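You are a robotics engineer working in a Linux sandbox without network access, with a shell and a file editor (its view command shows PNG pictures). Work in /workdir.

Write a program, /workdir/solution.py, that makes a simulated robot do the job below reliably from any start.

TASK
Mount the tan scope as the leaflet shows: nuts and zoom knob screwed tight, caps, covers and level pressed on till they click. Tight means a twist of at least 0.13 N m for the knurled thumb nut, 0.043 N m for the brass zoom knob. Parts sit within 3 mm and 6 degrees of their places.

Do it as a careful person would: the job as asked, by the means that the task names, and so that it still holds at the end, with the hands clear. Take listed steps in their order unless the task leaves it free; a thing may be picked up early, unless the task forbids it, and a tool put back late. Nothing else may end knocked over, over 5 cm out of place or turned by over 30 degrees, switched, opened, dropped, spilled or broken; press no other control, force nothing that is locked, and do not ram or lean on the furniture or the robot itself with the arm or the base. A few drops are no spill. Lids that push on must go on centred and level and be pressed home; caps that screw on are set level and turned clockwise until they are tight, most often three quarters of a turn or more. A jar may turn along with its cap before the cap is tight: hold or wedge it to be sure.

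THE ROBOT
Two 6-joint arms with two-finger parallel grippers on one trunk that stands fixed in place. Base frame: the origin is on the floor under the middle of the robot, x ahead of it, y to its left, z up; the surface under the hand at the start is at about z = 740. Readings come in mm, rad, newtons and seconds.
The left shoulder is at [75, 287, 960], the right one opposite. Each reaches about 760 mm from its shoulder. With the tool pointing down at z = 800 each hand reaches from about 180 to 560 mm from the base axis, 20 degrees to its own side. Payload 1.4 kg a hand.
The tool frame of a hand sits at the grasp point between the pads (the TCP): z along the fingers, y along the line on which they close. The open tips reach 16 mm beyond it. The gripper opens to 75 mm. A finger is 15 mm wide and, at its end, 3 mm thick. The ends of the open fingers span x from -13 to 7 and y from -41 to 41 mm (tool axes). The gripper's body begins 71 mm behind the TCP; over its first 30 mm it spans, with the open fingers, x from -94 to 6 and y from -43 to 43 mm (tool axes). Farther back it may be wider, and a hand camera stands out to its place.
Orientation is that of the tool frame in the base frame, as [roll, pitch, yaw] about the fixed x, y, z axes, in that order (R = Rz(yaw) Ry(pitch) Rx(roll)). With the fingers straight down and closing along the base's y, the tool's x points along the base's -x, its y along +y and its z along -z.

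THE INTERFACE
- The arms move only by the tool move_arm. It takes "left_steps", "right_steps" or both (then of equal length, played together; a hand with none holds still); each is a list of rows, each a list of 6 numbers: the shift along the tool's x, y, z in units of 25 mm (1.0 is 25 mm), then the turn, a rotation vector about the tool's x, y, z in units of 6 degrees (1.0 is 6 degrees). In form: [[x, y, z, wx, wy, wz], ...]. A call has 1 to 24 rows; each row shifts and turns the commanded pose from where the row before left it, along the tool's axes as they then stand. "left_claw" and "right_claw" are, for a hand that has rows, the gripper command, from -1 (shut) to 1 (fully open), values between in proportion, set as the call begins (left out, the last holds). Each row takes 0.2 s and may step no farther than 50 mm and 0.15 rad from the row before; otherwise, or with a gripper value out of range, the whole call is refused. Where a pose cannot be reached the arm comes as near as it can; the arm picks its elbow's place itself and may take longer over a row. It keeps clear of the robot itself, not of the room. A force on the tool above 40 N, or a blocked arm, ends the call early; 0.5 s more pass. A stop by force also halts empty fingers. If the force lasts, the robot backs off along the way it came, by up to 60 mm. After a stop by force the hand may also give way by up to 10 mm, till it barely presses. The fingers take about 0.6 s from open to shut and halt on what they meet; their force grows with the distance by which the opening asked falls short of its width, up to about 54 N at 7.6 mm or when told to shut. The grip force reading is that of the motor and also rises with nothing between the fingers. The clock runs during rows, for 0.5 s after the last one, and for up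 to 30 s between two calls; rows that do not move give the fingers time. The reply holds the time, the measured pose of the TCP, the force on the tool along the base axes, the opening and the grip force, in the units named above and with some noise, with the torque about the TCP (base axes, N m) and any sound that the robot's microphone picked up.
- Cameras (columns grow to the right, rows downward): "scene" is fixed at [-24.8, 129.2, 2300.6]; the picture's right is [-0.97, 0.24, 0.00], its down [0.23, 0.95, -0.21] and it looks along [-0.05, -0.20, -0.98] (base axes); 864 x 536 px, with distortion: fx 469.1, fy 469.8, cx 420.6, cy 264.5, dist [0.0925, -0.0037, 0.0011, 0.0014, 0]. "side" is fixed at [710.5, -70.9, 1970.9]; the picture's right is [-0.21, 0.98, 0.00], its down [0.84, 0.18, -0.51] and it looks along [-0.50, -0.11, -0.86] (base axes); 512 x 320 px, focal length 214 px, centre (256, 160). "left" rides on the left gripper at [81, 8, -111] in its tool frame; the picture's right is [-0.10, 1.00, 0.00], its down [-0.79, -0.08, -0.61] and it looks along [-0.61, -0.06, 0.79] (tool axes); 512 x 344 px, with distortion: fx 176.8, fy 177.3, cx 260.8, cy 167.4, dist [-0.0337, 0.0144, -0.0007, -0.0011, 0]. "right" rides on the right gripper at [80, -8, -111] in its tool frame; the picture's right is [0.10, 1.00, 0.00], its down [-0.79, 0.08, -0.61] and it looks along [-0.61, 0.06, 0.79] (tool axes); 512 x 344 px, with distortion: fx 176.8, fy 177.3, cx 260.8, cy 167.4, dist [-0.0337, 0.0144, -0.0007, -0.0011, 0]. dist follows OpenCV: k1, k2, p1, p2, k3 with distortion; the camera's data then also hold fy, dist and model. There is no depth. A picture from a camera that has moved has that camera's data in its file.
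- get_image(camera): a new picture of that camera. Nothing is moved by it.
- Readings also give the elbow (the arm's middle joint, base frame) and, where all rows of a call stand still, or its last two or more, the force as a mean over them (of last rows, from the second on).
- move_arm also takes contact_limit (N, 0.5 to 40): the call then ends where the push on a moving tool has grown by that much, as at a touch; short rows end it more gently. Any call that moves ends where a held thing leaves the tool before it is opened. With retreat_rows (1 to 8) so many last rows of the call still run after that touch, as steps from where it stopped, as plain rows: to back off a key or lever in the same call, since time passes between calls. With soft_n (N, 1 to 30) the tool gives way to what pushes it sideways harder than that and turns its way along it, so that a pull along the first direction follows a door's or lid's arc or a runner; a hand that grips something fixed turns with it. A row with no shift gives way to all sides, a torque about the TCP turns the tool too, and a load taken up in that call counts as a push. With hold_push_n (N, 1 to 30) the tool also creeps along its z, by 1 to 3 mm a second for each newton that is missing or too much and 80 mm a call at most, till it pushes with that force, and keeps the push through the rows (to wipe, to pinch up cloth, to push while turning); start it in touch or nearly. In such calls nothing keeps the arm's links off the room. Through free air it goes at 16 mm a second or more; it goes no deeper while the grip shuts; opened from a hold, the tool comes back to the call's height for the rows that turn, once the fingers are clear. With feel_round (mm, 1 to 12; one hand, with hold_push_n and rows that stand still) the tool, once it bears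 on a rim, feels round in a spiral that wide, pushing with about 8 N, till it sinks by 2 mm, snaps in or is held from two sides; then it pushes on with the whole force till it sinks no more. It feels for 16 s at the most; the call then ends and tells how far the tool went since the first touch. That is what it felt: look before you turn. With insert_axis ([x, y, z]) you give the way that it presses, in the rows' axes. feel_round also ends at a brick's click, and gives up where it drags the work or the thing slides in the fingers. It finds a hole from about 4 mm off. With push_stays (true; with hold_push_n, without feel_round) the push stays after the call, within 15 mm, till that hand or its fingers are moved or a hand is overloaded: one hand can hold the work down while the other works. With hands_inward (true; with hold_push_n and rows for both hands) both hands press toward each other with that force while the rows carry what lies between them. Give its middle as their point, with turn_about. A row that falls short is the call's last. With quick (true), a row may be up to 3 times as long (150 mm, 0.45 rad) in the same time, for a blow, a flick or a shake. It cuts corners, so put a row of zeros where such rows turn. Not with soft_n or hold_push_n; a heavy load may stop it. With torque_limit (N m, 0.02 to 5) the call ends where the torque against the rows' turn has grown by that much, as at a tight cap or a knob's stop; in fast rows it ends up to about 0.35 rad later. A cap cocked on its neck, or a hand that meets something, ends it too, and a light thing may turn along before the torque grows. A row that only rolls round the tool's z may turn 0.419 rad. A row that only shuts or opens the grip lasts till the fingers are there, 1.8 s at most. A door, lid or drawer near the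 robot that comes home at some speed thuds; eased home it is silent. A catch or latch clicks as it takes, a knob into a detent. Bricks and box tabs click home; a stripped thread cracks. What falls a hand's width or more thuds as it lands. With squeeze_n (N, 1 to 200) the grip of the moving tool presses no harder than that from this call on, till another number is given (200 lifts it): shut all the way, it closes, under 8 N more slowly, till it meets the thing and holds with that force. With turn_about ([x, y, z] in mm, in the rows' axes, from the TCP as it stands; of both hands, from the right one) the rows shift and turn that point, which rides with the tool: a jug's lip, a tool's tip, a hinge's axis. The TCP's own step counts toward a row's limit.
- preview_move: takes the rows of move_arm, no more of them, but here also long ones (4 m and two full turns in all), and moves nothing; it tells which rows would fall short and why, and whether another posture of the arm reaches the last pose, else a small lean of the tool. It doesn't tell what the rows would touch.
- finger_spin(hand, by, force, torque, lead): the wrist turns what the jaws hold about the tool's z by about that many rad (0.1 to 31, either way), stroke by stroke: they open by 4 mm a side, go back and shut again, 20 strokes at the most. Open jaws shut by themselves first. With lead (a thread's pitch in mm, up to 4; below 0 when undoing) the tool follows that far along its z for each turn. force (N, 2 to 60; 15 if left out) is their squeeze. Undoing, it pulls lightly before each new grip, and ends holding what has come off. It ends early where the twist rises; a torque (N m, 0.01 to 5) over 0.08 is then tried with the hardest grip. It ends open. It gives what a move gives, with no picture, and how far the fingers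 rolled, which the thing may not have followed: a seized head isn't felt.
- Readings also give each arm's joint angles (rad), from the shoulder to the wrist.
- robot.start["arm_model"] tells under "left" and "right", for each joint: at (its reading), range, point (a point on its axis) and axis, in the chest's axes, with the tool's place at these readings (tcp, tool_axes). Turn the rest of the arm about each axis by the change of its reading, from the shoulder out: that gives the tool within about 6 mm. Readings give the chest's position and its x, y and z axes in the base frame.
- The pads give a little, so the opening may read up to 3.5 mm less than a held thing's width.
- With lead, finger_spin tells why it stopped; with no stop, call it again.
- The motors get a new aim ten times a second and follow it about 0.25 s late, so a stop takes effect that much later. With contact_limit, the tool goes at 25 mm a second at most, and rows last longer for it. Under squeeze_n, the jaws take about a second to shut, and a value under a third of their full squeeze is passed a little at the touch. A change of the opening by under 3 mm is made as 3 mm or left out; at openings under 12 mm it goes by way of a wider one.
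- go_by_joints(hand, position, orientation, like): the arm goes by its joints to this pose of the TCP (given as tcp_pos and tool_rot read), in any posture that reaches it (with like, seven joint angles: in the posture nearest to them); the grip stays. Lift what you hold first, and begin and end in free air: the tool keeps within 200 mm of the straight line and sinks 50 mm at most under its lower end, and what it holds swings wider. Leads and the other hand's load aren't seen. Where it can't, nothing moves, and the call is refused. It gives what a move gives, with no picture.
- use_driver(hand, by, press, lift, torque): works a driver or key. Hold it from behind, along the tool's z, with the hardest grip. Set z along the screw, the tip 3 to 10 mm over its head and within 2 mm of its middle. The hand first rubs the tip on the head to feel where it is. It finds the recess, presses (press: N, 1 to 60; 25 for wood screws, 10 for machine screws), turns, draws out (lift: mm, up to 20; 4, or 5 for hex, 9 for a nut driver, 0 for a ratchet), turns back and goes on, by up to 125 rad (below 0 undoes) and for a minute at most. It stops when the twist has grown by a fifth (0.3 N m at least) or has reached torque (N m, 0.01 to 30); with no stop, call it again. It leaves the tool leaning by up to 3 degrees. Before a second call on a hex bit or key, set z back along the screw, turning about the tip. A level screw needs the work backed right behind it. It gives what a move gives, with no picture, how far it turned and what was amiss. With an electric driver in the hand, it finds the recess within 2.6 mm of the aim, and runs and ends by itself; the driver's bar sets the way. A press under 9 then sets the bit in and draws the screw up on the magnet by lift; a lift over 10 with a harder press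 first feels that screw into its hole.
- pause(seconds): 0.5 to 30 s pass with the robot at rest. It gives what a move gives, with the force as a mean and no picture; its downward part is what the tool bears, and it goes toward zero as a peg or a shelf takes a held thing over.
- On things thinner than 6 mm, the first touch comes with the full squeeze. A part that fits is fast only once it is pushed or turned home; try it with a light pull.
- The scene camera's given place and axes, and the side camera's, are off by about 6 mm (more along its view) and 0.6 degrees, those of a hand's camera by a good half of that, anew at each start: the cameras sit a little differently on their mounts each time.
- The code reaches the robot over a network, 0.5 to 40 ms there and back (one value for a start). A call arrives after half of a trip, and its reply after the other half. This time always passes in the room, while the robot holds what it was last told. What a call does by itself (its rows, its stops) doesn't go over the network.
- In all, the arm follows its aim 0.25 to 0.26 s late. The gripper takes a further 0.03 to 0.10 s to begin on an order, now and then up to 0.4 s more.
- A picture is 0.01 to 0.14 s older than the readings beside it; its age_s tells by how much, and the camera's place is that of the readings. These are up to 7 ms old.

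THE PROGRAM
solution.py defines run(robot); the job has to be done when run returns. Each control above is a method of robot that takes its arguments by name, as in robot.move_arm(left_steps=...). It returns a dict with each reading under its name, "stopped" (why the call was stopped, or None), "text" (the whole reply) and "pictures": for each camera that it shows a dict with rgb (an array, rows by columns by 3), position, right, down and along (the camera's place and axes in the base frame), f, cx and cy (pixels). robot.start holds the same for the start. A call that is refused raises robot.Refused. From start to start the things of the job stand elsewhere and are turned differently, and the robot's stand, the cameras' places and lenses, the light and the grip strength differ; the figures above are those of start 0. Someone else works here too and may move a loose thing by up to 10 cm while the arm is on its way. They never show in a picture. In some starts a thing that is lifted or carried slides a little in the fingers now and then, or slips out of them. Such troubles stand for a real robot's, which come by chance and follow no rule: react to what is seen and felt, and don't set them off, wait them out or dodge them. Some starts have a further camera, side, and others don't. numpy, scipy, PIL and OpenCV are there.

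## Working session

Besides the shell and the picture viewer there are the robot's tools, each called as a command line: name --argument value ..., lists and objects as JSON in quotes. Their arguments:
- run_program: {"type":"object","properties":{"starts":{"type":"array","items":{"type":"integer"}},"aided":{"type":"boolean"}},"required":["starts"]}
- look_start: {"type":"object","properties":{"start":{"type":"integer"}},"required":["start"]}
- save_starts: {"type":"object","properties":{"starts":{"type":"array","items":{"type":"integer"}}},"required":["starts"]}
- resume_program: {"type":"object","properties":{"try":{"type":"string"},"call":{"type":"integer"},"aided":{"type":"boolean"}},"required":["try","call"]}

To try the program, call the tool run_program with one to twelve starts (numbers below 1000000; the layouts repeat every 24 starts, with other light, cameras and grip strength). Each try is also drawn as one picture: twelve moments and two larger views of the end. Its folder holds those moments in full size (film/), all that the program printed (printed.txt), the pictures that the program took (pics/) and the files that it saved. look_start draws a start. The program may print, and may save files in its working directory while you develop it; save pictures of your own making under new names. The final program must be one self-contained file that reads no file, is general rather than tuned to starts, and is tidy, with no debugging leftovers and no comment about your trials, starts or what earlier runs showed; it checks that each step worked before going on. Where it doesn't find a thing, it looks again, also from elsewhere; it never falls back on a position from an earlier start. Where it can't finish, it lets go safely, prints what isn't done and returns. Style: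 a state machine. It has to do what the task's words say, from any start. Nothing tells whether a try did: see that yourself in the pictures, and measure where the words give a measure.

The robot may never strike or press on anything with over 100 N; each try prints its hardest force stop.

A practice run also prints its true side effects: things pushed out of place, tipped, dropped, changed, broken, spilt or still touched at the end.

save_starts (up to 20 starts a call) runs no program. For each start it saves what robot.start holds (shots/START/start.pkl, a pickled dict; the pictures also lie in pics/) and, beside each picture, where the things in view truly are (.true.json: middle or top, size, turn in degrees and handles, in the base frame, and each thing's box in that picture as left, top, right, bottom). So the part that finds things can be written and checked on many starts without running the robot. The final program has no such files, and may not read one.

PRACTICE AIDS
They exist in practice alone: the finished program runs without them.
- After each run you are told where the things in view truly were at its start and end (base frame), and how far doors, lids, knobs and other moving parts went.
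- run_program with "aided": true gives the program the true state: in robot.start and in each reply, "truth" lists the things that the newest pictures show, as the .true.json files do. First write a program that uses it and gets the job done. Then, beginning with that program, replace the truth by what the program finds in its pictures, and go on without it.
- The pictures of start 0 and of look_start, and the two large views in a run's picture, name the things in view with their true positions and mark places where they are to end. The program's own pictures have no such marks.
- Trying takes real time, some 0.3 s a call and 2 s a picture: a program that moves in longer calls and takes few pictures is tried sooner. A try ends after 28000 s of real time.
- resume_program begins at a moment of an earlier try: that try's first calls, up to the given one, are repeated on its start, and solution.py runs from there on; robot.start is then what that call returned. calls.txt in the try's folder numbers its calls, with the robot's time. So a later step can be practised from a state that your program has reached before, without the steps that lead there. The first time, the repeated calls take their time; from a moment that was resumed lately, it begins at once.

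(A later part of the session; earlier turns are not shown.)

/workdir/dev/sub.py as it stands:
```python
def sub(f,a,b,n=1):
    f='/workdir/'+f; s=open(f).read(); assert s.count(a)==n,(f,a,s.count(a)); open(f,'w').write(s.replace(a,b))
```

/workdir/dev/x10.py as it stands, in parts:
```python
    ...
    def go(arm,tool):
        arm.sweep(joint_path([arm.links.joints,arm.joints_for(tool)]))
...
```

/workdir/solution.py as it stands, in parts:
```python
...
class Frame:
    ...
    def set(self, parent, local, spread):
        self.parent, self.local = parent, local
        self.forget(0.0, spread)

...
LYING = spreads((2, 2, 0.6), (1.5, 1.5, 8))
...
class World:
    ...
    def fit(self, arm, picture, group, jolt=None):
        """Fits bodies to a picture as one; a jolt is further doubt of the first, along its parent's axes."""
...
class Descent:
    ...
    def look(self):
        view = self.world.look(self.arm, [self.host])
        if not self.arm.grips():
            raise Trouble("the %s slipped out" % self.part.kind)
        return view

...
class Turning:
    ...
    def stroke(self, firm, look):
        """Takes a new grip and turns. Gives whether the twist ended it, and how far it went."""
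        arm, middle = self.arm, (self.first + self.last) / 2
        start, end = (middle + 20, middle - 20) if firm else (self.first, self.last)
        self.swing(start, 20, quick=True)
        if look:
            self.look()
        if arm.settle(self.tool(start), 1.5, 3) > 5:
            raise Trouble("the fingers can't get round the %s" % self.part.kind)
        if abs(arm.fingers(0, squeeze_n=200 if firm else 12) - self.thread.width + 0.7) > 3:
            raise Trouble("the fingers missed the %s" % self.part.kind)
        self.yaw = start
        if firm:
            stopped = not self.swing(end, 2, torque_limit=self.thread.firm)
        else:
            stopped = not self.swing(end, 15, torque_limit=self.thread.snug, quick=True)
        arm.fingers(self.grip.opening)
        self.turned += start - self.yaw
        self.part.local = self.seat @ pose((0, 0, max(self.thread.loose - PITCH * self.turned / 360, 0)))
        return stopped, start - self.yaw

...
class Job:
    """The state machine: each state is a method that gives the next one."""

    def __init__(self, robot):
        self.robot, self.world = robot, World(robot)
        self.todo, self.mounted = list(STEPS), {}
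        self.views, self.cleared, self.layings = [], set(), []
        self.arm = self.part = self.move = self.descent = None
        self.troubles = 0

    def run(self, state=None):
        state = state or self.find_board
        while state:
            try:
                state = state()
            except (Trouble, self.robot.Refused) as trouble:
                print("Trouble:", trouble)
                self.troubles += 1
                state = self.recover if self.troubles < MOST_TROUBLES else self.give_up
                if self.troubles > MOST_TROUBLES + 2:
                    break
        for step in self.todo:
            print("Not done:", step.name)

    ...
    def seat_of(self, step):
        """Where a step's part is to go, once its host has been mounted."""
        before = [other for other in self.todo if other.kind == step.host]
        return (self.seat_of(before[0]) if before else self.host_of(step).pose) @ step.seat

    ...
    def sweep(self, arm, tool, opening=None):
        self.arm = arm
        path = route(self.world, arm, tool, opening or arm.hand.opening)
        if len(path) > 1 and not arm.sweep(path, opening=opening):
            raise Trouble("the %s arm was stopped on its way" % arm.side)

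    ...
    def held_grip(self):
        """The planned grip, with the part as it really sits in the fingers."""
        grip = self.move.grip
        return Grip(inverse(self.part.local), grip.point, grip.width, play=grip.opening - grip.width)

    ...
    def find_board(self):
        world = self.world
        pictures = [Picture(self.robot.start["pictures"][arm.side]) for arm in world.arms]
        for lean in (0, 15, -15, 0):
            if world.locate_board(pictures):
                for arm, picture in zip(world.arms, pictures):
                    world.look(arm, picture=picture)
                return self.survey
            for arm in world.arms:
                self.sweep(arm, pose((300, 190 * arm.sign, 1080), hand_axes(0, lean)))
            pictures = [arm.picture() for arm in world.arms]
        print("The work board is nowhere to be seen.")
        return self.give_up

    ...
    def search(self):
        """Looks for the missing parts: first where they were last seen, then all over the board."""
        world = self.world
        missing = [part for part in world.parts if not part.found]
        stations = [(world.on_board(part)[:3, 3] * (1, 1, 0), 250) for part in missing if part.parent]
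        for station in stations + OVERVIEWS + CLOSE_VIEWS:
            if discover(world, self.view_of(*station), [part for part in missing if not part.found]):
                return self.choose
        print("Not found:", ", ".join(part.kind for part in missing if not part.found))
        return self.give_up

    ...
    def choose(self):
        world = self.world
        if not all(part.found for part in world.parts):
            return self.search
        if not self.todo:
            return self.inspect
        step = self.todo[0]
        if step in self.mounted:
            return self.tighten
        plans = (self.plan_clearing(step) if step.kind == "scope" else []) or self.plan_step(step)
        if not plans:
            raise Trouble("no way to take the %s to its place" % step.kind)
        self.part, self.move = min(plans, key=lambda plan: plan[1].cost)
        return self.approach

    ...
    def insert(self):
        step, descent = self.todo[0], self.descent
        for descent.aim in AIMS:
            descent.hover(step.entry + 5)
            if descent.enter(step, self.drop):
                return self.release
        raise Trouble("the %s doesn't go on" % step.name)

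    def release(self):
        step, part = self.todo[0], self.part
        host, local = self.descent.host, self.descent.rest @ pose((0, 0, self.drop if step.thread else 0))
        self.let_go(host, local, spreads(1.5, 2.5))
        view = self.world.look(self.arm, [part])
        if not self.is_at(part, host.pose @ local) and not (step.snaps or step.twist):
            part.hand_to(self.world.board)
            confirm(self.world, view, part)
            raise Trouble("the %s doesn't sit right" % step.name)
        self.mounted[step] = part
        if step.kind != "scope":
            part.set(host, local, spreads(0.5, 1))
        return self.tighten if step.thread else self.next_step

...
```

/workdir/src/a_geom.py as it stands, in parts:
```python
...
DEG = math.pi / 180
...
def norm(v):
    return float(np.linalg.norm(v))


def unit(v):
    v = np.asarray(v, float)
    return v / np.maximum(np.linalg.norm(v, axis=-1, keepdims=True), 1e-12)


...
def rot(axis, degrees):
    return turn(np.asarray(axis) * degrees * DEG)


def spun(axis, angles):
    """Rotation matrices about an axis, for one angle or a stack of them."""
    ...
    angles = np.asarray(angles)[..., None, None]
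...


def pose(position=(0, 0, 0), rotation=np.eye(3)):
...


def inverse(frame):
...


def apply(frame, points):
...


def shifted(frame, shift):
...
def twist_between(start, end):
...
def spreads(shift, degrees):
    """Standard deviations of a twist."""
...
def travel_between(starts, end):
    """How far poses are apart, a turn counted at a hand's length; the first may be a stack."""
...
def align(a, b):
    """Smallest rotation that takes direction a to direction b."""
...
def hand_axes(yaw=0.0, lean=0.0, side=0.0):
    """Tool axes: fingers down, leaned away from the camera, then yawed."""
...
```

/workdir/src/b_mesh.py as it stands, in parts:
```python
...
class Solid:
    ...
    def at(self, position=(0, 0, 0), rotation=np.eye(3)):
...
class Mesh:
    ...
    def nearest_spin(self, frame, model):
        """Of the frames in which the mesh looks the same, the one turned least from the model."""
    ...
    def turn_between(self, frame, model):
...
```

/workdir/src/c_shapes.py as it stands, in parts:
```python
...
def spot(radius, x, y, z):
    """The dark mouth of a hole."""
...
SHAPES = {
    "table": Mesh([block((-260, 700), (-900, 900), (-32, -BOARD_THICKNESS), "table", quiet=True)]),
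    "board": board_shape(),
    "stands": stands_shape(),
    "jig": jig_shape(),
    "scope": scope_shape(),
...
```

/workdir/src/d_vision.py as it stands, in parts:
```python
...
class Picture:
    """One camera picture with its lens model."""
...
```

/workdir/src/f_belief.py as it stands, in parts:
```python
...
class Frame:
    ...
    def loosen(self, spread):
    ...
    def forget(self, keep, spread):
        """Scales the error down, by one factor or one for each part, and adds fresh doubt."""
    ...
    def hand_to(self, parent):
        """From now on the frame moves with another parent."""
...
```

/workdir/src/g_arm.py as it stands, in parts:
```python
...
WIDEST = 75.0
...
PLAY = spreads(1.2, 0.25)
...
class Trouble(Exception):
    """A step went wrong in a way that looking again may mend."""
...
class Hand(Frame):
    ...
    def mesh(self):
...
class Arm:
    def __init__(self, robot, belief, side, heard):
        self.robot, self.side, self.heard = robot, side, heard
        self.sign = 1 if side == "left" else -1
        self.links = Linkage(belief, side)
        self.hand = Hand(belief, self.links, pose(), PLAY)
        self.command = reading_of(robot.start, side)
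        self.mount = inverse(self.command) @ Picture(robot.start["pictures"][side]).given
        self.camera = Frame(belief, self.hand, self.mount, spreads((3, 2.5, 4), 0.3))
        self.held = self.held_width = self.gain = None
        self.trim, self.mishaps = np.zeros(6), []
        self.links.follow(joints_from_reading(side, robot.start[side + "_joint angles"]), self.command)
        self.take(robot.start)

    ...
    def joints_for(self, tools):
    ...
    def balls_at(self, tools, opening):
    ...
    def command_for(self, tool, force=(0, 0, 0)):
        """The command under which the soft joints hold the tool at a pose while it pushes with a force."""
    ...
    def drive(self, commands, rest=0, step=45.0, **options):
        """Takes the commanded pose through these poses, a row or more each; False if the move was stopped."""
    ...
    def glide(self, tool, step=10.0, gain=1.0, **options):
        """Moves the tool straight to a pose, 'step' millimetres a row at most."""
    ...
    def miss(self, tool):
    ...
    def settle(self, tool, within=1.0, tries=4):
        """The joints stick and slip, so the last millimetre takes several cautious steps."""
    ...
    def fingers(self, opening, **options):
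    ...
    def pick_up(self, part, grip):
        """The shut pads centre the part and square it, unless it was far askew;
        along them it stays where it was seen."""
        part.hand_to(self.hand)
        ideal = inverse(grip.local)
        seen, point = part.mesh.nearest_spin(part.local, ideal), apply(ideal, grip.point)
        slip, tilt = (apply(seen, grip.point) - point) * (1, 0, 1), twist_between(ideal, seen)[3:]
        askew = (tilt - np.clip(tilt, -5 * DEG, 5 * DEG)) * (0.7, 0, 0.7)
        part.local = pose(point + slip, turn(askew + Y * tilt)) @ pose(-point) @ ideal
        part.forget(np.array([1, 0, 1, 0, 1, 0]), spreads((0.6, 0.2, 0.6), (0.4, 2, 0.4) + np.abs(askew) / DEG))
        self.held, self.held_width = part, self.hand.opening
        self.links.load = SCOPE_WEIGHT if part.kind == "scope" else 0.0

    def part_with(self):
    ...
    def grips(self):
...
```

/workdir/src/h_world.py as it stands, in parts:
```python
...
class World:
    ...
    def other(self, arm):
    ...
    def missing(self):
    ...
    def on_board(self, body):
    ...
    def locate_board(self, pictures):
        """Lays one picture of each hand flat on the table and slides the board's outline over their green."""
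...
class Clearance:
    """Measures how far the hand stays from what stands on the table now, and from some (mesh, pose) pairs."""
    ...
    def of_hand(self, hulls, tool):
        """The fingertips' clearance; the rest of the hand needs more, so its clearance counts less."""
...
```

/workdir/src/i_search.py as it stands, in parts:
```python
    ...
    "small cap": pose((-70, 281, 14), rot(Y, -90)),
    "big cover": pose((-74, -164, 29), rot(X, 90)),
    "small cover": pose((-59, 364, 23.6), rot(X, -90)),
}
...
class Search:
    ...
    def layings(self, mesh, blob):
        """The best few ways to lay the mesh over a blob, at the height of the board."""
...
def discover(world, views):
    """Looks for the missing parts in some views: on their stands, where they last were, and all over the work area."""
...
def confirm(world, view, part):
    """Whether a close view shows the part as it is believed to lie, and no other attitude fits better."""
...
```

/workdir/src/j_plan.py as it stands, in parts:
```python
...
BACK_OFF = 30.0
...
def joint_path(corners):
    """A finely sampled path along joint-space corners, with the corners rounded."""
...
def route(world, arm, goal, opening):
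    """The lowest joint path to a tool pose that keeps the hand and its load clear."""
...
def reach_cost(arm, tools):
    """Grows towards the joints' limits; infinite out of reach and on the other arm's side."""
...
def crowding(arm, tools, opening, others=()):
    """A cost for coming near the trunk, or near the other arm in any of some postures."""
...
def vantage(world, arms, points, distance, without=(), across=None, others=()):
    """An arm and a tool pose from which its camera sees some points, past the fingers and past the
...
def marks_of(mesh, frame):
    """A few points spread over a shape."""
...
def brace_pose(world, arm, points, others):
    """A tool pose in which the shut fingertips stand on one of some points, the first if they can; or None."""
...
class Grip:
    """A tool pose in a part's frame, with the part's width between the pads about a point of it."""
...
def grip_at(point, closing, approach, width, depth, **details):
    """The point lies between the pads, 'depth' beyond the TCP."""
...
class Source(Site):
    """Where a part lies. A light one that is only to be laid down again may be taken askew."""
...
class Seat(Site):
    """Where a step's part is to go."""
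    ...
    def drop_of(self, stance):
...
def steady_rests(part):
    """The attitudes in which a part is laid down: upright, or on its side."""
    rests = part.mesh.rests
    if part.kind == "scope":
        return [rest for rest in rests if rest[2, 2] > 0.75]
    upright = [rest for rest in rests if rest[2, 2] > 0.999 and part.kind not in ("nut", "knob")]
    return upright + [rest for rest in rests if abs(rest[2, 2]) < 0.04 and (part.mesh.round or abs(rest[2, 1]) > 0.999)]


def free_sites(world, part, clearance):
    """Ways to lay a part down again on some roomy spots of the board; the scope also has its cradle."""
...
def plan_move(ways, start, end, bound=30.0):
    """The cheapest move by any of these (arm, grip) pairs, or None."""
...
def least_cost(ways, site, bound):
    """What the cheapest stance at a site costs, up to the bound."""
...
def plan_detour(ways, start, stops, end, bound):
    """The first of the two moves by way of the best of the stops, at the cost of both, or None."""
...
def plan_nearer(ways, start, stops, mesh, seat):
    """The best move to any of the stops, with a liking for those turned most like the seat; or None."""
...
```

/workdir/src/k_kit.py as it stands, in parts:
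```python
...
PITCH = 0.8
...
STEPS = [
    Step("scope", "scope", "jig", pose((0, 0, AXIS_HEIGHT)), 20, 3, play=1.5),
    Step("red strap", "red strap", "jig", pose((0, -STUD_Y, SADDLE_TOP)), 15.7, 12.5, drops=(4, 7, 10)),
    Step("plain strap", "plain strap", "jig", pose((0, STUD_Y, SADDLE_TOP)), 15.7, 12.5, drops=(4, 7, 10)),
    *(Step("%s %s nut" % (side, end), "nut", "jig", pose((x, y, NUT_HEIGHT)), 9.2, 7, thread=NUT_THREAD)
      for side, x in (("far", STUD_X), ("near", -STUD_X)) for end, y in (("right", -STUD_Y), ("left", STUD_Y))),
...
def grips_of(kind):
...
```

```bash
cd /workdir; python3 - <<'EOF'
exec(open('/workdir/dev/sub.py').read())
sub('src/j_plan.py','if rest[2, 2] > 0.75]','if 0.75 < rest[2, 2] < 0.95]')
sub('src/g_arm.py','''        part.forget(np.array([1, 0, 1, 0, 1, 0]), spreads((0.6, 0.2, 0.6), (0.4, 2, 0.4) + np.abs(askew) / DEG))
''','''        squareness = (0.4, 2, 0.4) if part.mesh.round else (1.2, 2, 1.2)
        part.forget(np.array([1, 0, 1, 0, 1, 0]), spreads((0.6, 0.2, 0.6), squareness + np.abs(askew) / DEG))
''')
EOF
cat > src/l_skills.py <<'EOF'
# ---------------------------------------------------------------------------
# Working in touch: guiding a part home, holding the work, and screwing a part down
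# ---------------------------------------------------------------------------

class Descent:
    """Takes the part in a hand straight down to a frame that is fixed to a host; above 'entry' it
    is in free air. The hand keeps to one line, which is drawn anew only by 'aim' and 'stay'."""

    def __init__(self, world, arm, host, frame, up, entry):
        self.world, self.arm, self.part, self.host, self.entry = world, arm, arm.held, host, entry
        self.rest = inverse(host.pose) @ frame
        self.axes = host.pose[:3, :3].T @ align(Z, up)
        self.eyes, self.twist = [arm], 0.0
        self.aim(np.zeros(2))

    def aim(self, aside):
        self.line = shifted(self.rest, self.axes[:, :2] @ aside) @ inverse(self.part.local)

    def stay(self):
        self.line, self.twist = inverse(self.host.pose) @ self.arm.tool, 0.0

    def offset_at(self, tool):
        """Where the part is, sideways and up from its rest, for a tool pose in the host's frame."""
        return (apply(tool, self.part.local[:3, 3]) - self.rest[:3, 3]) @ self.axes

    @property
    def offset(self):
        return self.offset_at(inverse(self.host.pose) @ self.arm.tool)

    @property
    def height(self):
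        return self.offset[2]

    def tool(self, height):
        twist = self.rest @ pose(rotation=rot(Z, -self.twist)) @ inverse(self.rest)
        return self.host.pose @ twist @ shifted(self.line, self.axes[:, 2] * (height - self.offset_at(self.line)[2]))

    def look(self):
        """Looks with each camera that is at hand; False if none of them makes out the part."""
        if not self.arm.grips():
            raise Trouble("the %s slipped out" % self.part.kind)
        return any([self.world.look(arm, [self.host]).fits[self.part].good for arm in self.eyes])

    def hover(self, height, aside=np.zeros(2)):
        """Holds the part at a height and looks, till the pictures agree."""
        self.aim(aside)
        for _ in range(4):
            self.arm.settle(self.tool(height), 1.2)
            self.look()
            self.aim(aside)
            if self.arm.miss(self.tool(height)) < 1.5:
                break
        if self.arm.settle(self.tool(height), 0.6, 5) > 4:
            raise Trouble("the %s can't be brought over its place" % self.part.kind)

    def command(self, height, force=0.0):
        up = self.host.pose[:3, :3] @ self.axes[:, 2]
        self.arm.drive([self.arm.command_for(self.tool(height), -force * up)], step=4)
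        if not self.arm.grips():
            raise Trouble("the %s slipped out" % self.part.kind)

    def slide(self, goal):
        """Moves the part up or down by small steps; False if it is held back."""
        start = self.height
        for target in np.linspace(start, goal, math.ceil(abs(goal - start) / 2.5) + 1)[1:]:
            self.command(target)
            if abs(self.height - target) > 5:
                return False
            if min(self.height, target) > self.entry + 1.5:
                self.arm.trim += 0.5 * twist_between(self.arm.tool, self.tool(target))
        return True

    def push(self, force):
        self.command(max(self.height - 1, -2), force)

    def relax(self):
        """Takes the strain out of the arm, and leaves the part just touching."""
        self.line = shifted(self.line, self.axes[:, :2] @ (self.offset - self.offset_at(self.line))[:2])
        self.command(self.height - 1)
        self.arm.hand.loosen(PLAY)
        self.world.jig.loosen(spreads((0.5, 0.5, 0), (0, 0, 0.2)))

    def withdraw(self):
        """Lifts the part straight up from wherever it has got to."""
        self.stay()
        self.slide(max(self.entry + 5, self.height + 3))

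    def clicked(self):
        return any(word in sound for sound in self.world.heard for word in ("snap", "click"))

    def press(self):
        """Pushes ever harder, till the part clicks or the work gives way."""
        for force in range(7, 32, 3):
            if not self.clicked() and self.height > -3 - 0.25 * force:
                self.push(force)
        self.relax()

    def screw_in(self, degrees):
        for self.twist in np.linspace(0, degrees, 4)[1:]:
            self.command(self.height - 3)

    def is_fast(self):
        """Whether the part resists a light pull; if it doesn't, it is drawn out."""
        if self.slide(self.height + 12):
            return False
        self.relax()
        return True

    def enter(self, step, drop):
        """One attempt to put a step's part on; after a miss it is lifted clear again."""
        self.world.heard.clear()
        self.slide(drop if step.falls else drop - 7)
        if self.height > step.inside - 2 and not self.clicked():
            self.push(5)
        if not (step.snaps and self.height < 3):
            self.relax()
            self.look()
        inside = drop - 4 < self.height < step.inside and norm(self.offset[:2]) < step.play
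        if step.snaps and (inside or self.height < 3):
            self.press()
            inside = self.clicked() or self.is_fast()
        elif inside and step.twist:
            self.screw_in(step.twist)
            inside = self.is_fast()
        if not inside:
            self.withdraw()
        return inside


class Brace:
    """The free hand's shut fingertips bear down on the work, so that it can neither slide nor tip."""

    def __init__(self, world, arm, tool):
        self.world, self.arm, self.touch = world, arm, inverse(world.jig.pose) @ tool

    def tool(self, height):
        return shifted(self.world.jig.pose @ self.touch, height * Z)

    def bear_down(self):
        arm = self.arm
        for height in (16, 7):
            self.world.look(arm)
            arm.settle(self.tool(height), 1.5, 3)
        for height, force in ((0, 0), (-1, 5), (-1, 11), (-1, 18)):
            arm.drive([arm.command_for(self.tool(height), -force * Z)], step=4)
            if arm.miss(self.tool(0)) > 7:
                raise Trouble("the %s hand finds no hold on the work" % arm.side)

    def lift(self):
        self.arm.drive([self.arm.command_for(self.tool(height)) for height in (0, 5, BACK_OFF)], step=5)


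class Turning:
    """Screws a part down stroke by stroke, with the fingertips round its head."""

    def __init__(self, world, part, host, step):
        self.world, self.part, self.host, self.seat, self.thread = world, part, host, step.seat, step.thread
        self.turned = 360 * (self.thread.loose - np.clip(self.height, 0, self.thread.loose)) / PITCH
        clearance = Clearance(world, [part])
        options = [self.longest_stroke(clearance, arm, lean, depth)
                   for arm in world.arms for lean in (0, 10, -10, 20, -20, 30, -30) for depth in (7.2, 5.5)]
        _, self.arm, self.grip, self.first, self.last = max(options, key=lambda option: option[0])
        if self.first - self.last < 40:
            raise Trouble("no room to turn the %s" % part.kind)
        self.yaw = (self.first + self.last) / 2

    @property
    def height(self):
        return apply(inverse(self.host.pose @ self.seat), self.part.pose[:3, 3])[2]

    def longest_stroke(self, clearance, arm, lean, depth):
        """A merit, the arm, the grip, and the first and last yaw of a clockwise stroke.
        The fingertips reach 'depth' below the top of the part when it is home."""
        grip = grip_at((0, 0, self.thread.top - depth + 5.7), Y, rot(Y, lean) @ -Z, self.thread.width, 9, play=8)
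        tools = self.host.pose @ self.seat @ pose(np.zeros((36, 3)), spun(Z, np.arange(0, 360, 10) * DEG)) @ grip.local
        reach = np.maximum(reach_cost(arm, tools), reach_cost(arm, tools + pose(BACK_OFF * Z) - pose()) / 2)
        usable = (reach < 1.5) & (crowding(arm, tools, grip.opening) < 1.8)
        good = [free and clearance.of_hand(grip.hulls, tool) > 2 for free, tool in zip(usable, tools)]
        count, start = max((len(list(itertools.takewhile(bool, np.roll(good, -start)))), start) for start in range(36))
        spare = max(count - 21, 0) / 2
        merit = min(count, 21) - abs(lean) / 4 + spare / 4 + depth
        return merit, arm, grip, 10 * (start + count - 1 - spare), 10 * (start + spare)

    def tool(self, yaw, above=0.0):
        return self.host.pose @ self.seat @ pose((0, 0, above), rot(Z, yaw)) @ self.grip.local

    def swing(self, yaw, pace, **options):
        """Rolls the hand about the part, 'pace' degrees a row; False if the twist stopped it."""
        shares = np.linspace(0, 1, min(math.ceil(abs(yaw - self.yaw) / pace) + 2, 24) + 1)[1:]
        yaws = self.yaw + (yaw - self.yaw) * (shares / 2 + (1 - np.cos(np.pi * shares)) / 4)
        arrived = self.arm.drive([self.arm.command_for(self.tool(between)) for between in yaws], **options)
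        middle = (self.yaw + yaw) / 2
        self.yaw = middle + twist_between(self.tool(middle), self.arm.tool)[5] / DEG
        if self.arm.fell_short:
            raise Trouble("the %s arm has no room for its stroke" % self.arm.side)
        return arrived

    def look(self):
        self.world.jig.loosen(spreads((0.7, 0.7, 0), (0, 0, 0.4)))
        self.world.look(self.arm, [self.host])

    def stroke(self, firm, look):
        """Takes a new grip and turns. Gives whether the twist ended it, and how far it went."""
        arm, middle = self.arm, (self.first + self.last) / 2
        start, end = (middle + 20, middle - 20) if firm else (self.first, self.last)
        self.swing(start, 20, quick=True)
        if look:
            self.look()
        if arm.settle(self.tool(start), 1.5, 3) > 5:
            raise Trouble("the fingers can't get round the %s" % self.part.kind)
        width = arm.fingers(0, squeeze_n=200 if firm else 12)
        if abs(width - self.thread.width + 0.7) > 3:
            self.part.found = width > 4
            raise Trouble("the fingers missed the %s" % self.part.kind)
        self.yaw = start
        if firm:
            stopped = not self.swing(end, 2, torque_limit=self.thread.firm)
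        else:
            stopped = not self.swing(end, 15, torque_limit=self.thread.snug, quick=True)
        arm.fingers(self.grip.opening)
        self.turned += start - self.yaw
        self.part.local = self.seat @ pose((0, 0, max(self.thread.loose - PITCH * self.turned / 360, 0)))
        return stopped, start - self.yaw

    def tighten(self):
        """Runs the part down with a light grip, then makes firm strokes till two of them hardly turn it."""
        expected = 360 * self.thread.loose / PITCH
        firm, short_strokes = False, 0
        for count in itertools.count(1):
            stopped, gain = self.stroke(firm, count % 4 == 0 or firm and not short_strokes)
            short_strokes = short_strokes + 1 if firm and stopped and gain < 15 else 0
            if short_strokes == 2:
                break
            if self.turned > 2.2 * expected or count > 120:
                raise Trouble("the %s doesn't get tight" % self.part.kind)
            firm = stopped or not firm and self.turned > 1.2 * expected
        self.arm.glide(self.tool(self.yaw, BACK_OFF), 8)
        self.part.loosen(spreads((0.3, 0.3, 2), 0.5))
        self.look()
        if self.turned < 0.75 * expected and self.height > 1.5:
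            raise Trouble("the %s stopped short of its seat" % self.part.kind)


EOF
cat > src/m_job.py <<'EOF'
# ---------------------------------------------------------------------------
# The job
# ---------------------------------------------------------------------------

# Places in the board's frame to look at.
OVERVIEWS = [(x, y, 0) for y in (230, -230) for x in (-70, 110)]
CLOSE_VIEWS = [(x, y, 0) for y in (-370, -80, 80, 370) for x in (170, 20, -130)]
# Offsets to try when a part lands on the rim of its seat.
AIMS = [np.zeros(2)] * 3 + [rot(Z, 137.5 * k)[:2, 0] * 0.75 * math.sqrt(k) for k in range(1, 9)]
MOST_TROUBLES = 10


class Job:
    """The state machine: each state is a method that gives the next one."""

    def __init__(self, robot):
        self.robot, self.world = robot, World(robot)
        self.todo, self.mounted = list(STEPS), {}
        self.views, self.found_again, self.cleared, self.layings = [], [], [], []
        self.arm, self.moving = self.world.arms[0], None
        self.part = self.move = self.descent = self.drop = self.brace = None
        self.troubles = self.inspections = 0

    def run(self, state=None):
        state = state or self.find_board
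        while state and self.troubles < MOST_TROUBLES + 3:
            try:
                state = state()
            except (Trouble, self.robot.Refused) as trouble:
                print("Trouble:", trouble)
                self.troubles += 1
                self.arm.mishaps.append(self.arm.tool)
                state = self.recover
        for step in self.todo:
            print("Not done:", step.name)

    # Helpers

    @property
    def helper(self):
        return self.world.other(self.arm)

    def host_of(self, step):
        return self.world.jig if step.host == "jig" else self.world.part(step.host)

    def seat_of(self, step):
        """Where a step's part is to go, once its host has been mounted."""
        before = [other for other in self.todo if other.kind == step.host]
        return (self.seat_of(before[0]) if before else self.host_of(step).pose) @ step.seat

    def to_come(self, steps):
        """The shapes and poses that some steps will add to the work."""
        return [(SHAPES[step.kind], self.seat_of(step)) for step in steps]

    def loose_parts(self):
        return [part for part in self.world.parts if part.found and part not in self.mounted.values()]

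    def ways(self, part):
        return [(arm, grip) for arm in self.world.arms for grip in grips_of(part.kind)]

    def sweep(self, arm, tool, opening=None):
        try:
            path = route(self.world, arm, tool, arm.hand.opening if opening is None else opening)
            if len(path) > 1 and not arm.sweep(path, opening=opening):
                raise Trouble("the %s arm was stopped on its way" % arm.side)
        except Trouble:
            arm.mishaps += [tool] if arm.grips() or not arm.held else []
            raise

    def park(self, arm):
        tool = pose((270, 450 * arm.sign, 1010), hand_axes(20 * arm.sign, 10))
        if arm.miss(tool) > 50:
            self.sweep(arm, tool)

    def travel(self, arm, tool, opening=None):
        """Parks the other arm and takes this one to a pose."""
        self.arm = self.world.other(arm)
        self.park(self.arm)
        self.arm = arm
        self.sweep(arm, tool, opening)

    def retreat(self, arm):
        """Draws an empty hand back along its fingers, or else upward."""
        ways = [arm.tool @ pose((0, 0, -BACK_OFF)), shifted(arm.tool, BACK_OFF * Z)]
        costs = reach_cost(arm, np.array(ways)) + crowding(arm, np.array(ways), arm.hand.opening)
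        arm.glide(ways[int(np.isinf(costs[0]))], 8)

    def dismiss_helper(self):
        if self.brace:
            self.brace.lift()
        self.brace = None
        self.park(self.helper)

    def view_of(self, points, distance, watch=(), across=None):
        """A view of some points, as a list: it is empty where no hand can get there."""
        found = vantage(self.world, self.world.arms, points, distance, watch, across)
        if not found:
            return []
        self.travel(*found, WIDEST)
        return [self.world.look(self.arm, watch)]

    def view_of_place(self, place, distance):
        return self.view_of(apply(self.world.board.pose, [place]) + 10 * Z, distance)

    def sight_of(self, arm, part):
        return unit(apply(part.pose, part.mesh.centre) - arm.camera.pose[:3, 3])

    def grip_tool(self, back):
        take = self.move.take
        frame = self.part.mesh.nearest_spin(self.part.pose, take.frame)
        return frame @ inverse(take.frame) @ take.tool @ pose((0, 0, -back))

    def held_grip(self):
        """The planned grip, with the part as it really sits in the fingers."""
        grip = self.move.grip
        return Grip(inverse(self.part.local), grip.point, grip.width, play=grip.opening - grip.width)

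    def let_go(self, host, local, spread):
        self.arm.fingers(self.move.grip.opening)
        self.arm.part_with()
        self.descent = None
        self.part.set(host, local, spread)
        self.retreat(self.arm)

    def lose(self, part):
        part.hand_to(self.world.board)
        part.found = False
        self.mounted = {step: other for step, other in self.mounted.items() if other is not part}

    def is_at(self, part, frame):
        return norm(part.pose[:3, 3] - frame[:3, 3]) < 2.4 and part.mesh.turn_between(part.pose, frame) < 5

    # Finding things

    def find_board(self):
        world = self.world
        pictures = [Picture(self.robot.start["pictures"][arm.side]) for arm in world.arms]
        for lean in (0, 15, -15, 0):
            if world.locate_board(pictures):
                for arm, picture in zip(world.arms, pictures):
                    world.look(arm, picture=picture)
                return self.search
            for arm in world.arms:
                arm.sweep(joint_path([arm.links.joints, arm.joints_for(pose((300, 190 * arm.sign, 1080), hand_axes(0, lean)))]))
            pictures = [arm.picture() for arm in world.arms]
        print("The work board is nowhere to be seen.")
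        return None

    def searches(self):
        """Ever more views: of a lost part's place from two sides, of the whole board, and of its parts from close by."""
        world, views, self.views = self.world, self.views, []
        lost = [part for part in world.missing() if part.parent]
        if len(lost) == 1:
            marks = marks_of(lost[0].mesh, lost[0].pose)
            marks[:, 2] -= max(marks[:, 2].min() - world.board.pose[2, 3] - 10, 0) * (lost[0].kind != "scope")
            views += self.view_of(marks, 230)
            views += self.view_of(marks, 230, across=unit(marks.mean(0) - self.arm.camera.pose[:3, 3]))
            yield views
        views = [view for place in OVERVIEWS for view in self.view_of_place(place, 280)]
        yield views
        close = []
        for place in CLOSE_VIEWS:
            close = close[-1:] + self.view_of_place(place, 220)
            yield close + sorted(views, key=lambda view: norm(inverse(view.eye)[:3, 3] - place))[:2]

    def search(self):
        world = self.world
        before = {part: world.on_board(part) for part in world.missing() if part.parent}
        if not any(discover(world, views) for views in self.searches()):
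            print("Not found:", ", ".join(part.kind for part in world.missing()))
            self.troubles += 3
        self.found_again = [part for part, local in before.items()
                            if part.found and norm(world.on_board(part)[:3, 3] - local[:3, 3]) < 6]
        return self.choose

    # Planning

    def choose(self):
        if self.troubles >= MOST_TROUBLES:
            return self.finish
        if not self.todo:
            return self.inspect
        step = self.todo[0]
        if step in self.mounted:
            return self.tighten
        if not any(part.kind == step.kind for part in self.loose_parts()):
            return self.search
        plan = step.kind == "scope" and self.plan_clearing() or self.plan_step(step)
        if not plan:
            for part in self.loose_parts():
                part.found = part.kind != step.kind
            raise Trouble("no way to take the %s to its place" % step.kind)
        self.part, self.move = plan
        return self.approach

    def stops_for(self, part):
        """Free places for a part that the finished work leaves free too."""
        steps = [step for step in self.todo if step.kind != part.kind and step.kind in ("scope", "big cover", "small cover")]
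        return free_sites(self.world, part, Clearance(self.world, [part], self.to_come(steps * (part.kind != "scope"))))

    def plan_step(self, step):
        """A part and a move for a step. One that lies awkwardly may first be laid down somewhere better."""
        seat, plan, bound = self.seat_of(step), None, 30.0
        clearances = {part: Clearance(self.world, [part]) for part in self.loose_parts() if part.kind == step.kind}
        seats = {part: Seat(clearance, step, seat) for part, clearance in clearances.items()}
        for part, clearance in clearances.items():
            move = plan_move(self.ways(part), Source(clearance, part), seats[part], bound)
            if move:
                plan, bound = (part, move), move.cost
        movable = [part for part in clearances if self.layings.count(part) < 5]
        for part in movable:
            if bound > (16 if step.kind == "scope" else 9):
                source = Source(clearances[part], part, askew=True)
                move = plan_detour(self.ways(part), source, self.stops_for(part), seats[part], bound - 3)
                if move:
                    plan, bound = (part, move), move.cost + 3
        for part in movable:
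            if not plan:
                source = Source(clearances[part], part, askew=True)
                move = plan_nearer(self.ways(part), source, self.stops_for(part), part.mesh, seat)
                plan = move and (part, move)
        return plan

    def plan_clearing(self):
        """A part and a move for it, if it would be hard to get at when its turn comes."""
        world, scope = self.world, self.world.part("scope")
        for part in self.loose_parts():
            if part is not scope and part not in self.cleared + self.layings:
                own = next(step for step in self.todo if step.kind == part.kind)
                later = Clearance(world, [part, scope], self.to_come(self.todo[:self.todo.index(own)]))
                ways, source = self.ways(part), Source(Clearance(world, [part]), part, askew=True)
                cost = least_cost(ways, Source(later, part, askew=True), 30)
                if cost > 6 and least_cost(ways, source, 30) < cost - 3:
                    move = plan_detour(ways, source, self.stops_for(part), Seat(later, own, self.seat_of(own)), 30)
                    if move:
                        return part, move
                self.cleared.append(part)
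        return None

    # Taking a part

    def approach(self):
        world, part, arm = self.world, self.part, self.move.arm
        planned = world.on_board(part)
        self.travel(arm, self.grip_tool(BACK_OFF), self.move.grip.opening)
        view = world.look(arm, [part])
        there, self.found_again = part in self.found_again or confirm(world, view, part), []
        now = world.on_board(part)
        if there and norm(now[:3, 3] - planned[:3, 3]) < 4 and part.mesh.turn_between(now, planned) < 9:
            return self.grasp
        self.troubles += 0.5
        if there:
            return self.choose
        self.views, part.found = [view], False
        return self.search

    def grasp(self):
        world, part, arm, grip = self.world, self.part, self.arm, self.move.grip
        arm.settle(self.grip_tool(13), 3, 2)
        world.look(arm, [part])
        arm.glide(self.grip_tool(0), 6)
        if arm.miss(self.grip_tool(0)) > 6 or arm.settle(self.grip_tool(0)) > 4:
            part.found = False
            raise Trouble("the fingers can't get round the %s" % part.kind)
        if not -4 < arm.fingers(0, squeeze_n=200) - grip.width < 2.5:
            part.found = False
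            raise Trouble("the fingers missed the %s" % part.kind)
        arm.pick_up(part, grip)
        arm.glide(shifted(arm.tool, BACK_OFF * Z), 8)
        if not arm.grips():
            raise Trouble("the %s slipped out" % part.kind)
        world.look(arm)
        return self.carry if isinstance(self.move.site, Seat) else self.set_aside

    def set_aside(self):
        """Lays the held part down on a free spot."""
        world, part, arm, grip = self.world, self.part, self.arm, self.held_grip()
        stance = not isinstance(self.move.site, Seat) and self.move.site.stance(arm, grip)
        if not stance:
            stances = [site.stance(arm, grip) for site in self.stops_for(part)]
            stance = min(filter(None, stances), key=lambda stance: stance.cost, default=self.move.take)
        descent = Descent(world, arm, world.board, stance.frame, Z, 15 if part.kind == "scope" else 3)
        self.travel(arm, descent.tool(BACK_OFF))
        self.descent = descent
        descent.look()
        descent.hover(descent.entry + 7)
        descent.slide(-8)
        descent.relax()
        self.let_go(world.board, descent.rest, LYING)
        self.layings.append(part)
        view = world.look(arm, [part])
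        if confirm(world, view, part):
            return self.choose
        self.views, part.found = [view], False
        return self.search

    # Mounting it

    def carry(self):
        world, arm, step = self.world, self.arm, self.todo[0]
        seat = self.seat_of(step)
        site = Seat(Clearance(world, [self.part]), step, seat)
        stance = site.stance(arm, self.held_grip())
        if not stance:
            if travel_between(self.part.local, inverse(self.move.grip.local)) > 15 or arm.mishaps:
                return self.set_aside
            site, stance = self.move.site, self.move.leave
        self.drop = site.drop_of(stance)
        frame = self.part.mesh.nearest_spin(seat, stance.frame)
        descent = Descent(world, arm, self.host_of(step), frame, seat[:3, 2], step.entry)
        self.travel(arm, descent.tool(step.entry + 15))
        self.descent = descent
        descent.look()
        return self.assist

    def assist(self):
        """The free hand holds the work down where it could slide, and else watches from another side."""
        world, step, helper = self.world, self.todo[0], self.helper
        tools = [self.descent.tool(height) for height in (step.entry + 15, self.drop)]
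        others = [self.arm.balls_at(tool, self.move.grip.opening) for tool in tools + [tools[1] @ pose((0, 0, -BACK_OFF))]]
        for _ in range(3):
            try:
                tool = step.braces and brace_pose(world, helper, apply(world.jig.pose, step.braces), others)
                if isinstance(tool, np.ndarray):
                    self.sweep(helper, shifted(tool, BACK_OFF * Z), 0)
                    self.brace = Brace(world, helper, tool)
                    self.brace.bear_down()
                    break
                marks = marks_of(self.part.mesh, tools[1] @ self.part.local)
                found = vantage(world, [helper], marks, 210, [self.part], self.sight_of(self.arm, self.part), others)
                if found:
                    self.sweep(*found, WIDEST)
                    self.descent.eyes.append(helper)
                break
            except Trouble as trouble:
                print("Trouble:", trouble)
                helper.mishaps.append(helper.tool)
                self.dismiss_helper()
        return self.insert

    def insert(self):
        step, descent = self.todo[0], self.descent
        for aim in AIMS:
            if norm(aim) < step.play - 0.4:
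                descent.hover(step.entry + 5, aim)
                if descent.enter(step, self.drop):
                    return self.release
        raise Trouble("the %s doesn't go on" % step.name)

    def release(self):
        """Lets go. A part that hasn't been felt to hold has to be seen in its place."""
        step, part, descent = self.todo[0], self.part, self.descent
        host, local = descent.host, descent.rest @ pose((0, 0, self.drop if step.thread else 0))
        self.let_go(host, local, spreads(1.5, 2.5))
        views = [self.world.look(arm, [part]) for arm in descent.eyes]
        self.dismiss_helper()
        if not (step.snaps or step.twist):
            if not any(view.fits[part].good for view in views):
                views += self.view_of(marks_of(part.mesh, part.pose), 200, [part])
            if not any(view.fits[part].good for view in views) or not self.is_at(part, host.pose @ local):
                self.views = views[-1:]
                self.lose(part)
                raise Trouble("the %s doesn't sit right" % step.name)
        self.mounted[step] = part
        if step.kind != "scope":
            part.set(host, local, spreads(0.5, 1))
        return self.tighten if step.thread else self.next_step

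    def tighten(self):
        world, step = self.world, self.todo[0]
        self.part = self.mounted[step]
        turning = Turning(world, self.part, self.host_of(step), step)
        arm = turning.arm
        self.travel(arm, turning.tool(turning.yaw, BACK_OFF), turning.grip.opening)
        world.look(arm)
        arm.settle(turning.tool(turning.yaw, 18), 3, 2)
        world.look(arm)
        arm.glide(turning.tool(turning.yaw), 6)
        arm.settle(turning.tool(turning.yaw))
        turning.tighten()
        return self.next_step

    def next_step(self):
        self.todo.pop(0)
        self.troubles = 0
        for arm in self.world.arms:
            arm.mishaps.clear()
        return self.choose

    # Ending, and mending

    def inspect(self):
        """Looks the work over from both ends. A part that has come off is put on again."""
        self.inspections += 1
        views = []
        for end in (1, -1):
            marks = apply(self.world.jig.pose, [(0, 60 * end, 100), (0, 150 * end, 90)])
            views += self.view_of(marks, 220, list(self.mounted.values()))
        for step, part in list(self.mounted.items()):
            fits = [view.fits[part] for view in views if view.fits[part].amount > 40]
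            if step.snaps and fits and max(fit.share for fit in fits) < 0.15:
                self.lose(part)
                self.todo.append(step)
            elif not self.is_at(part, self.seat_of(step)):
                print("Seems out of place:", step.name)
        return self.choose if self.todo and self.inspections < 3 else self.finish

    def recover(self):
        """Gets the hands clear, and goes on from what can be seen and felt."""
        world, arm, descent = self.world, self.arm, self.descent
        self.descent = None
        if arm.held and arm.grips():
            if descent:
                descent.withdraw()
            self.dismiss_helper()
            return self.set_aside
        if arm.held:
            # What falls may knock other parts about.
            for part in [part for part in self.loose_parts() if part is arm.held or arm.held.kind == "scope"]:
                self.lose(part)
            arm.part_with()
        for part in world.missing():
            if part.parent:
                self.lose(part)
        arm.command = arm.links.reading
        arm.fingers(min(arm.hand.opening + 12, WIDEST))
        self.retreat(arm)
        world.look(arm)
        self.dismiss_helper()
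        return self.search if world.missing() and self.troubles < MOST_TROUBLES else self.choose

    def finish(self):
        for arm in self.world.arms:
            self.arm = arm
            self.park(arm)


def run(robot):
    Job(robot).run()
EOF
```

```text
(no output)
```

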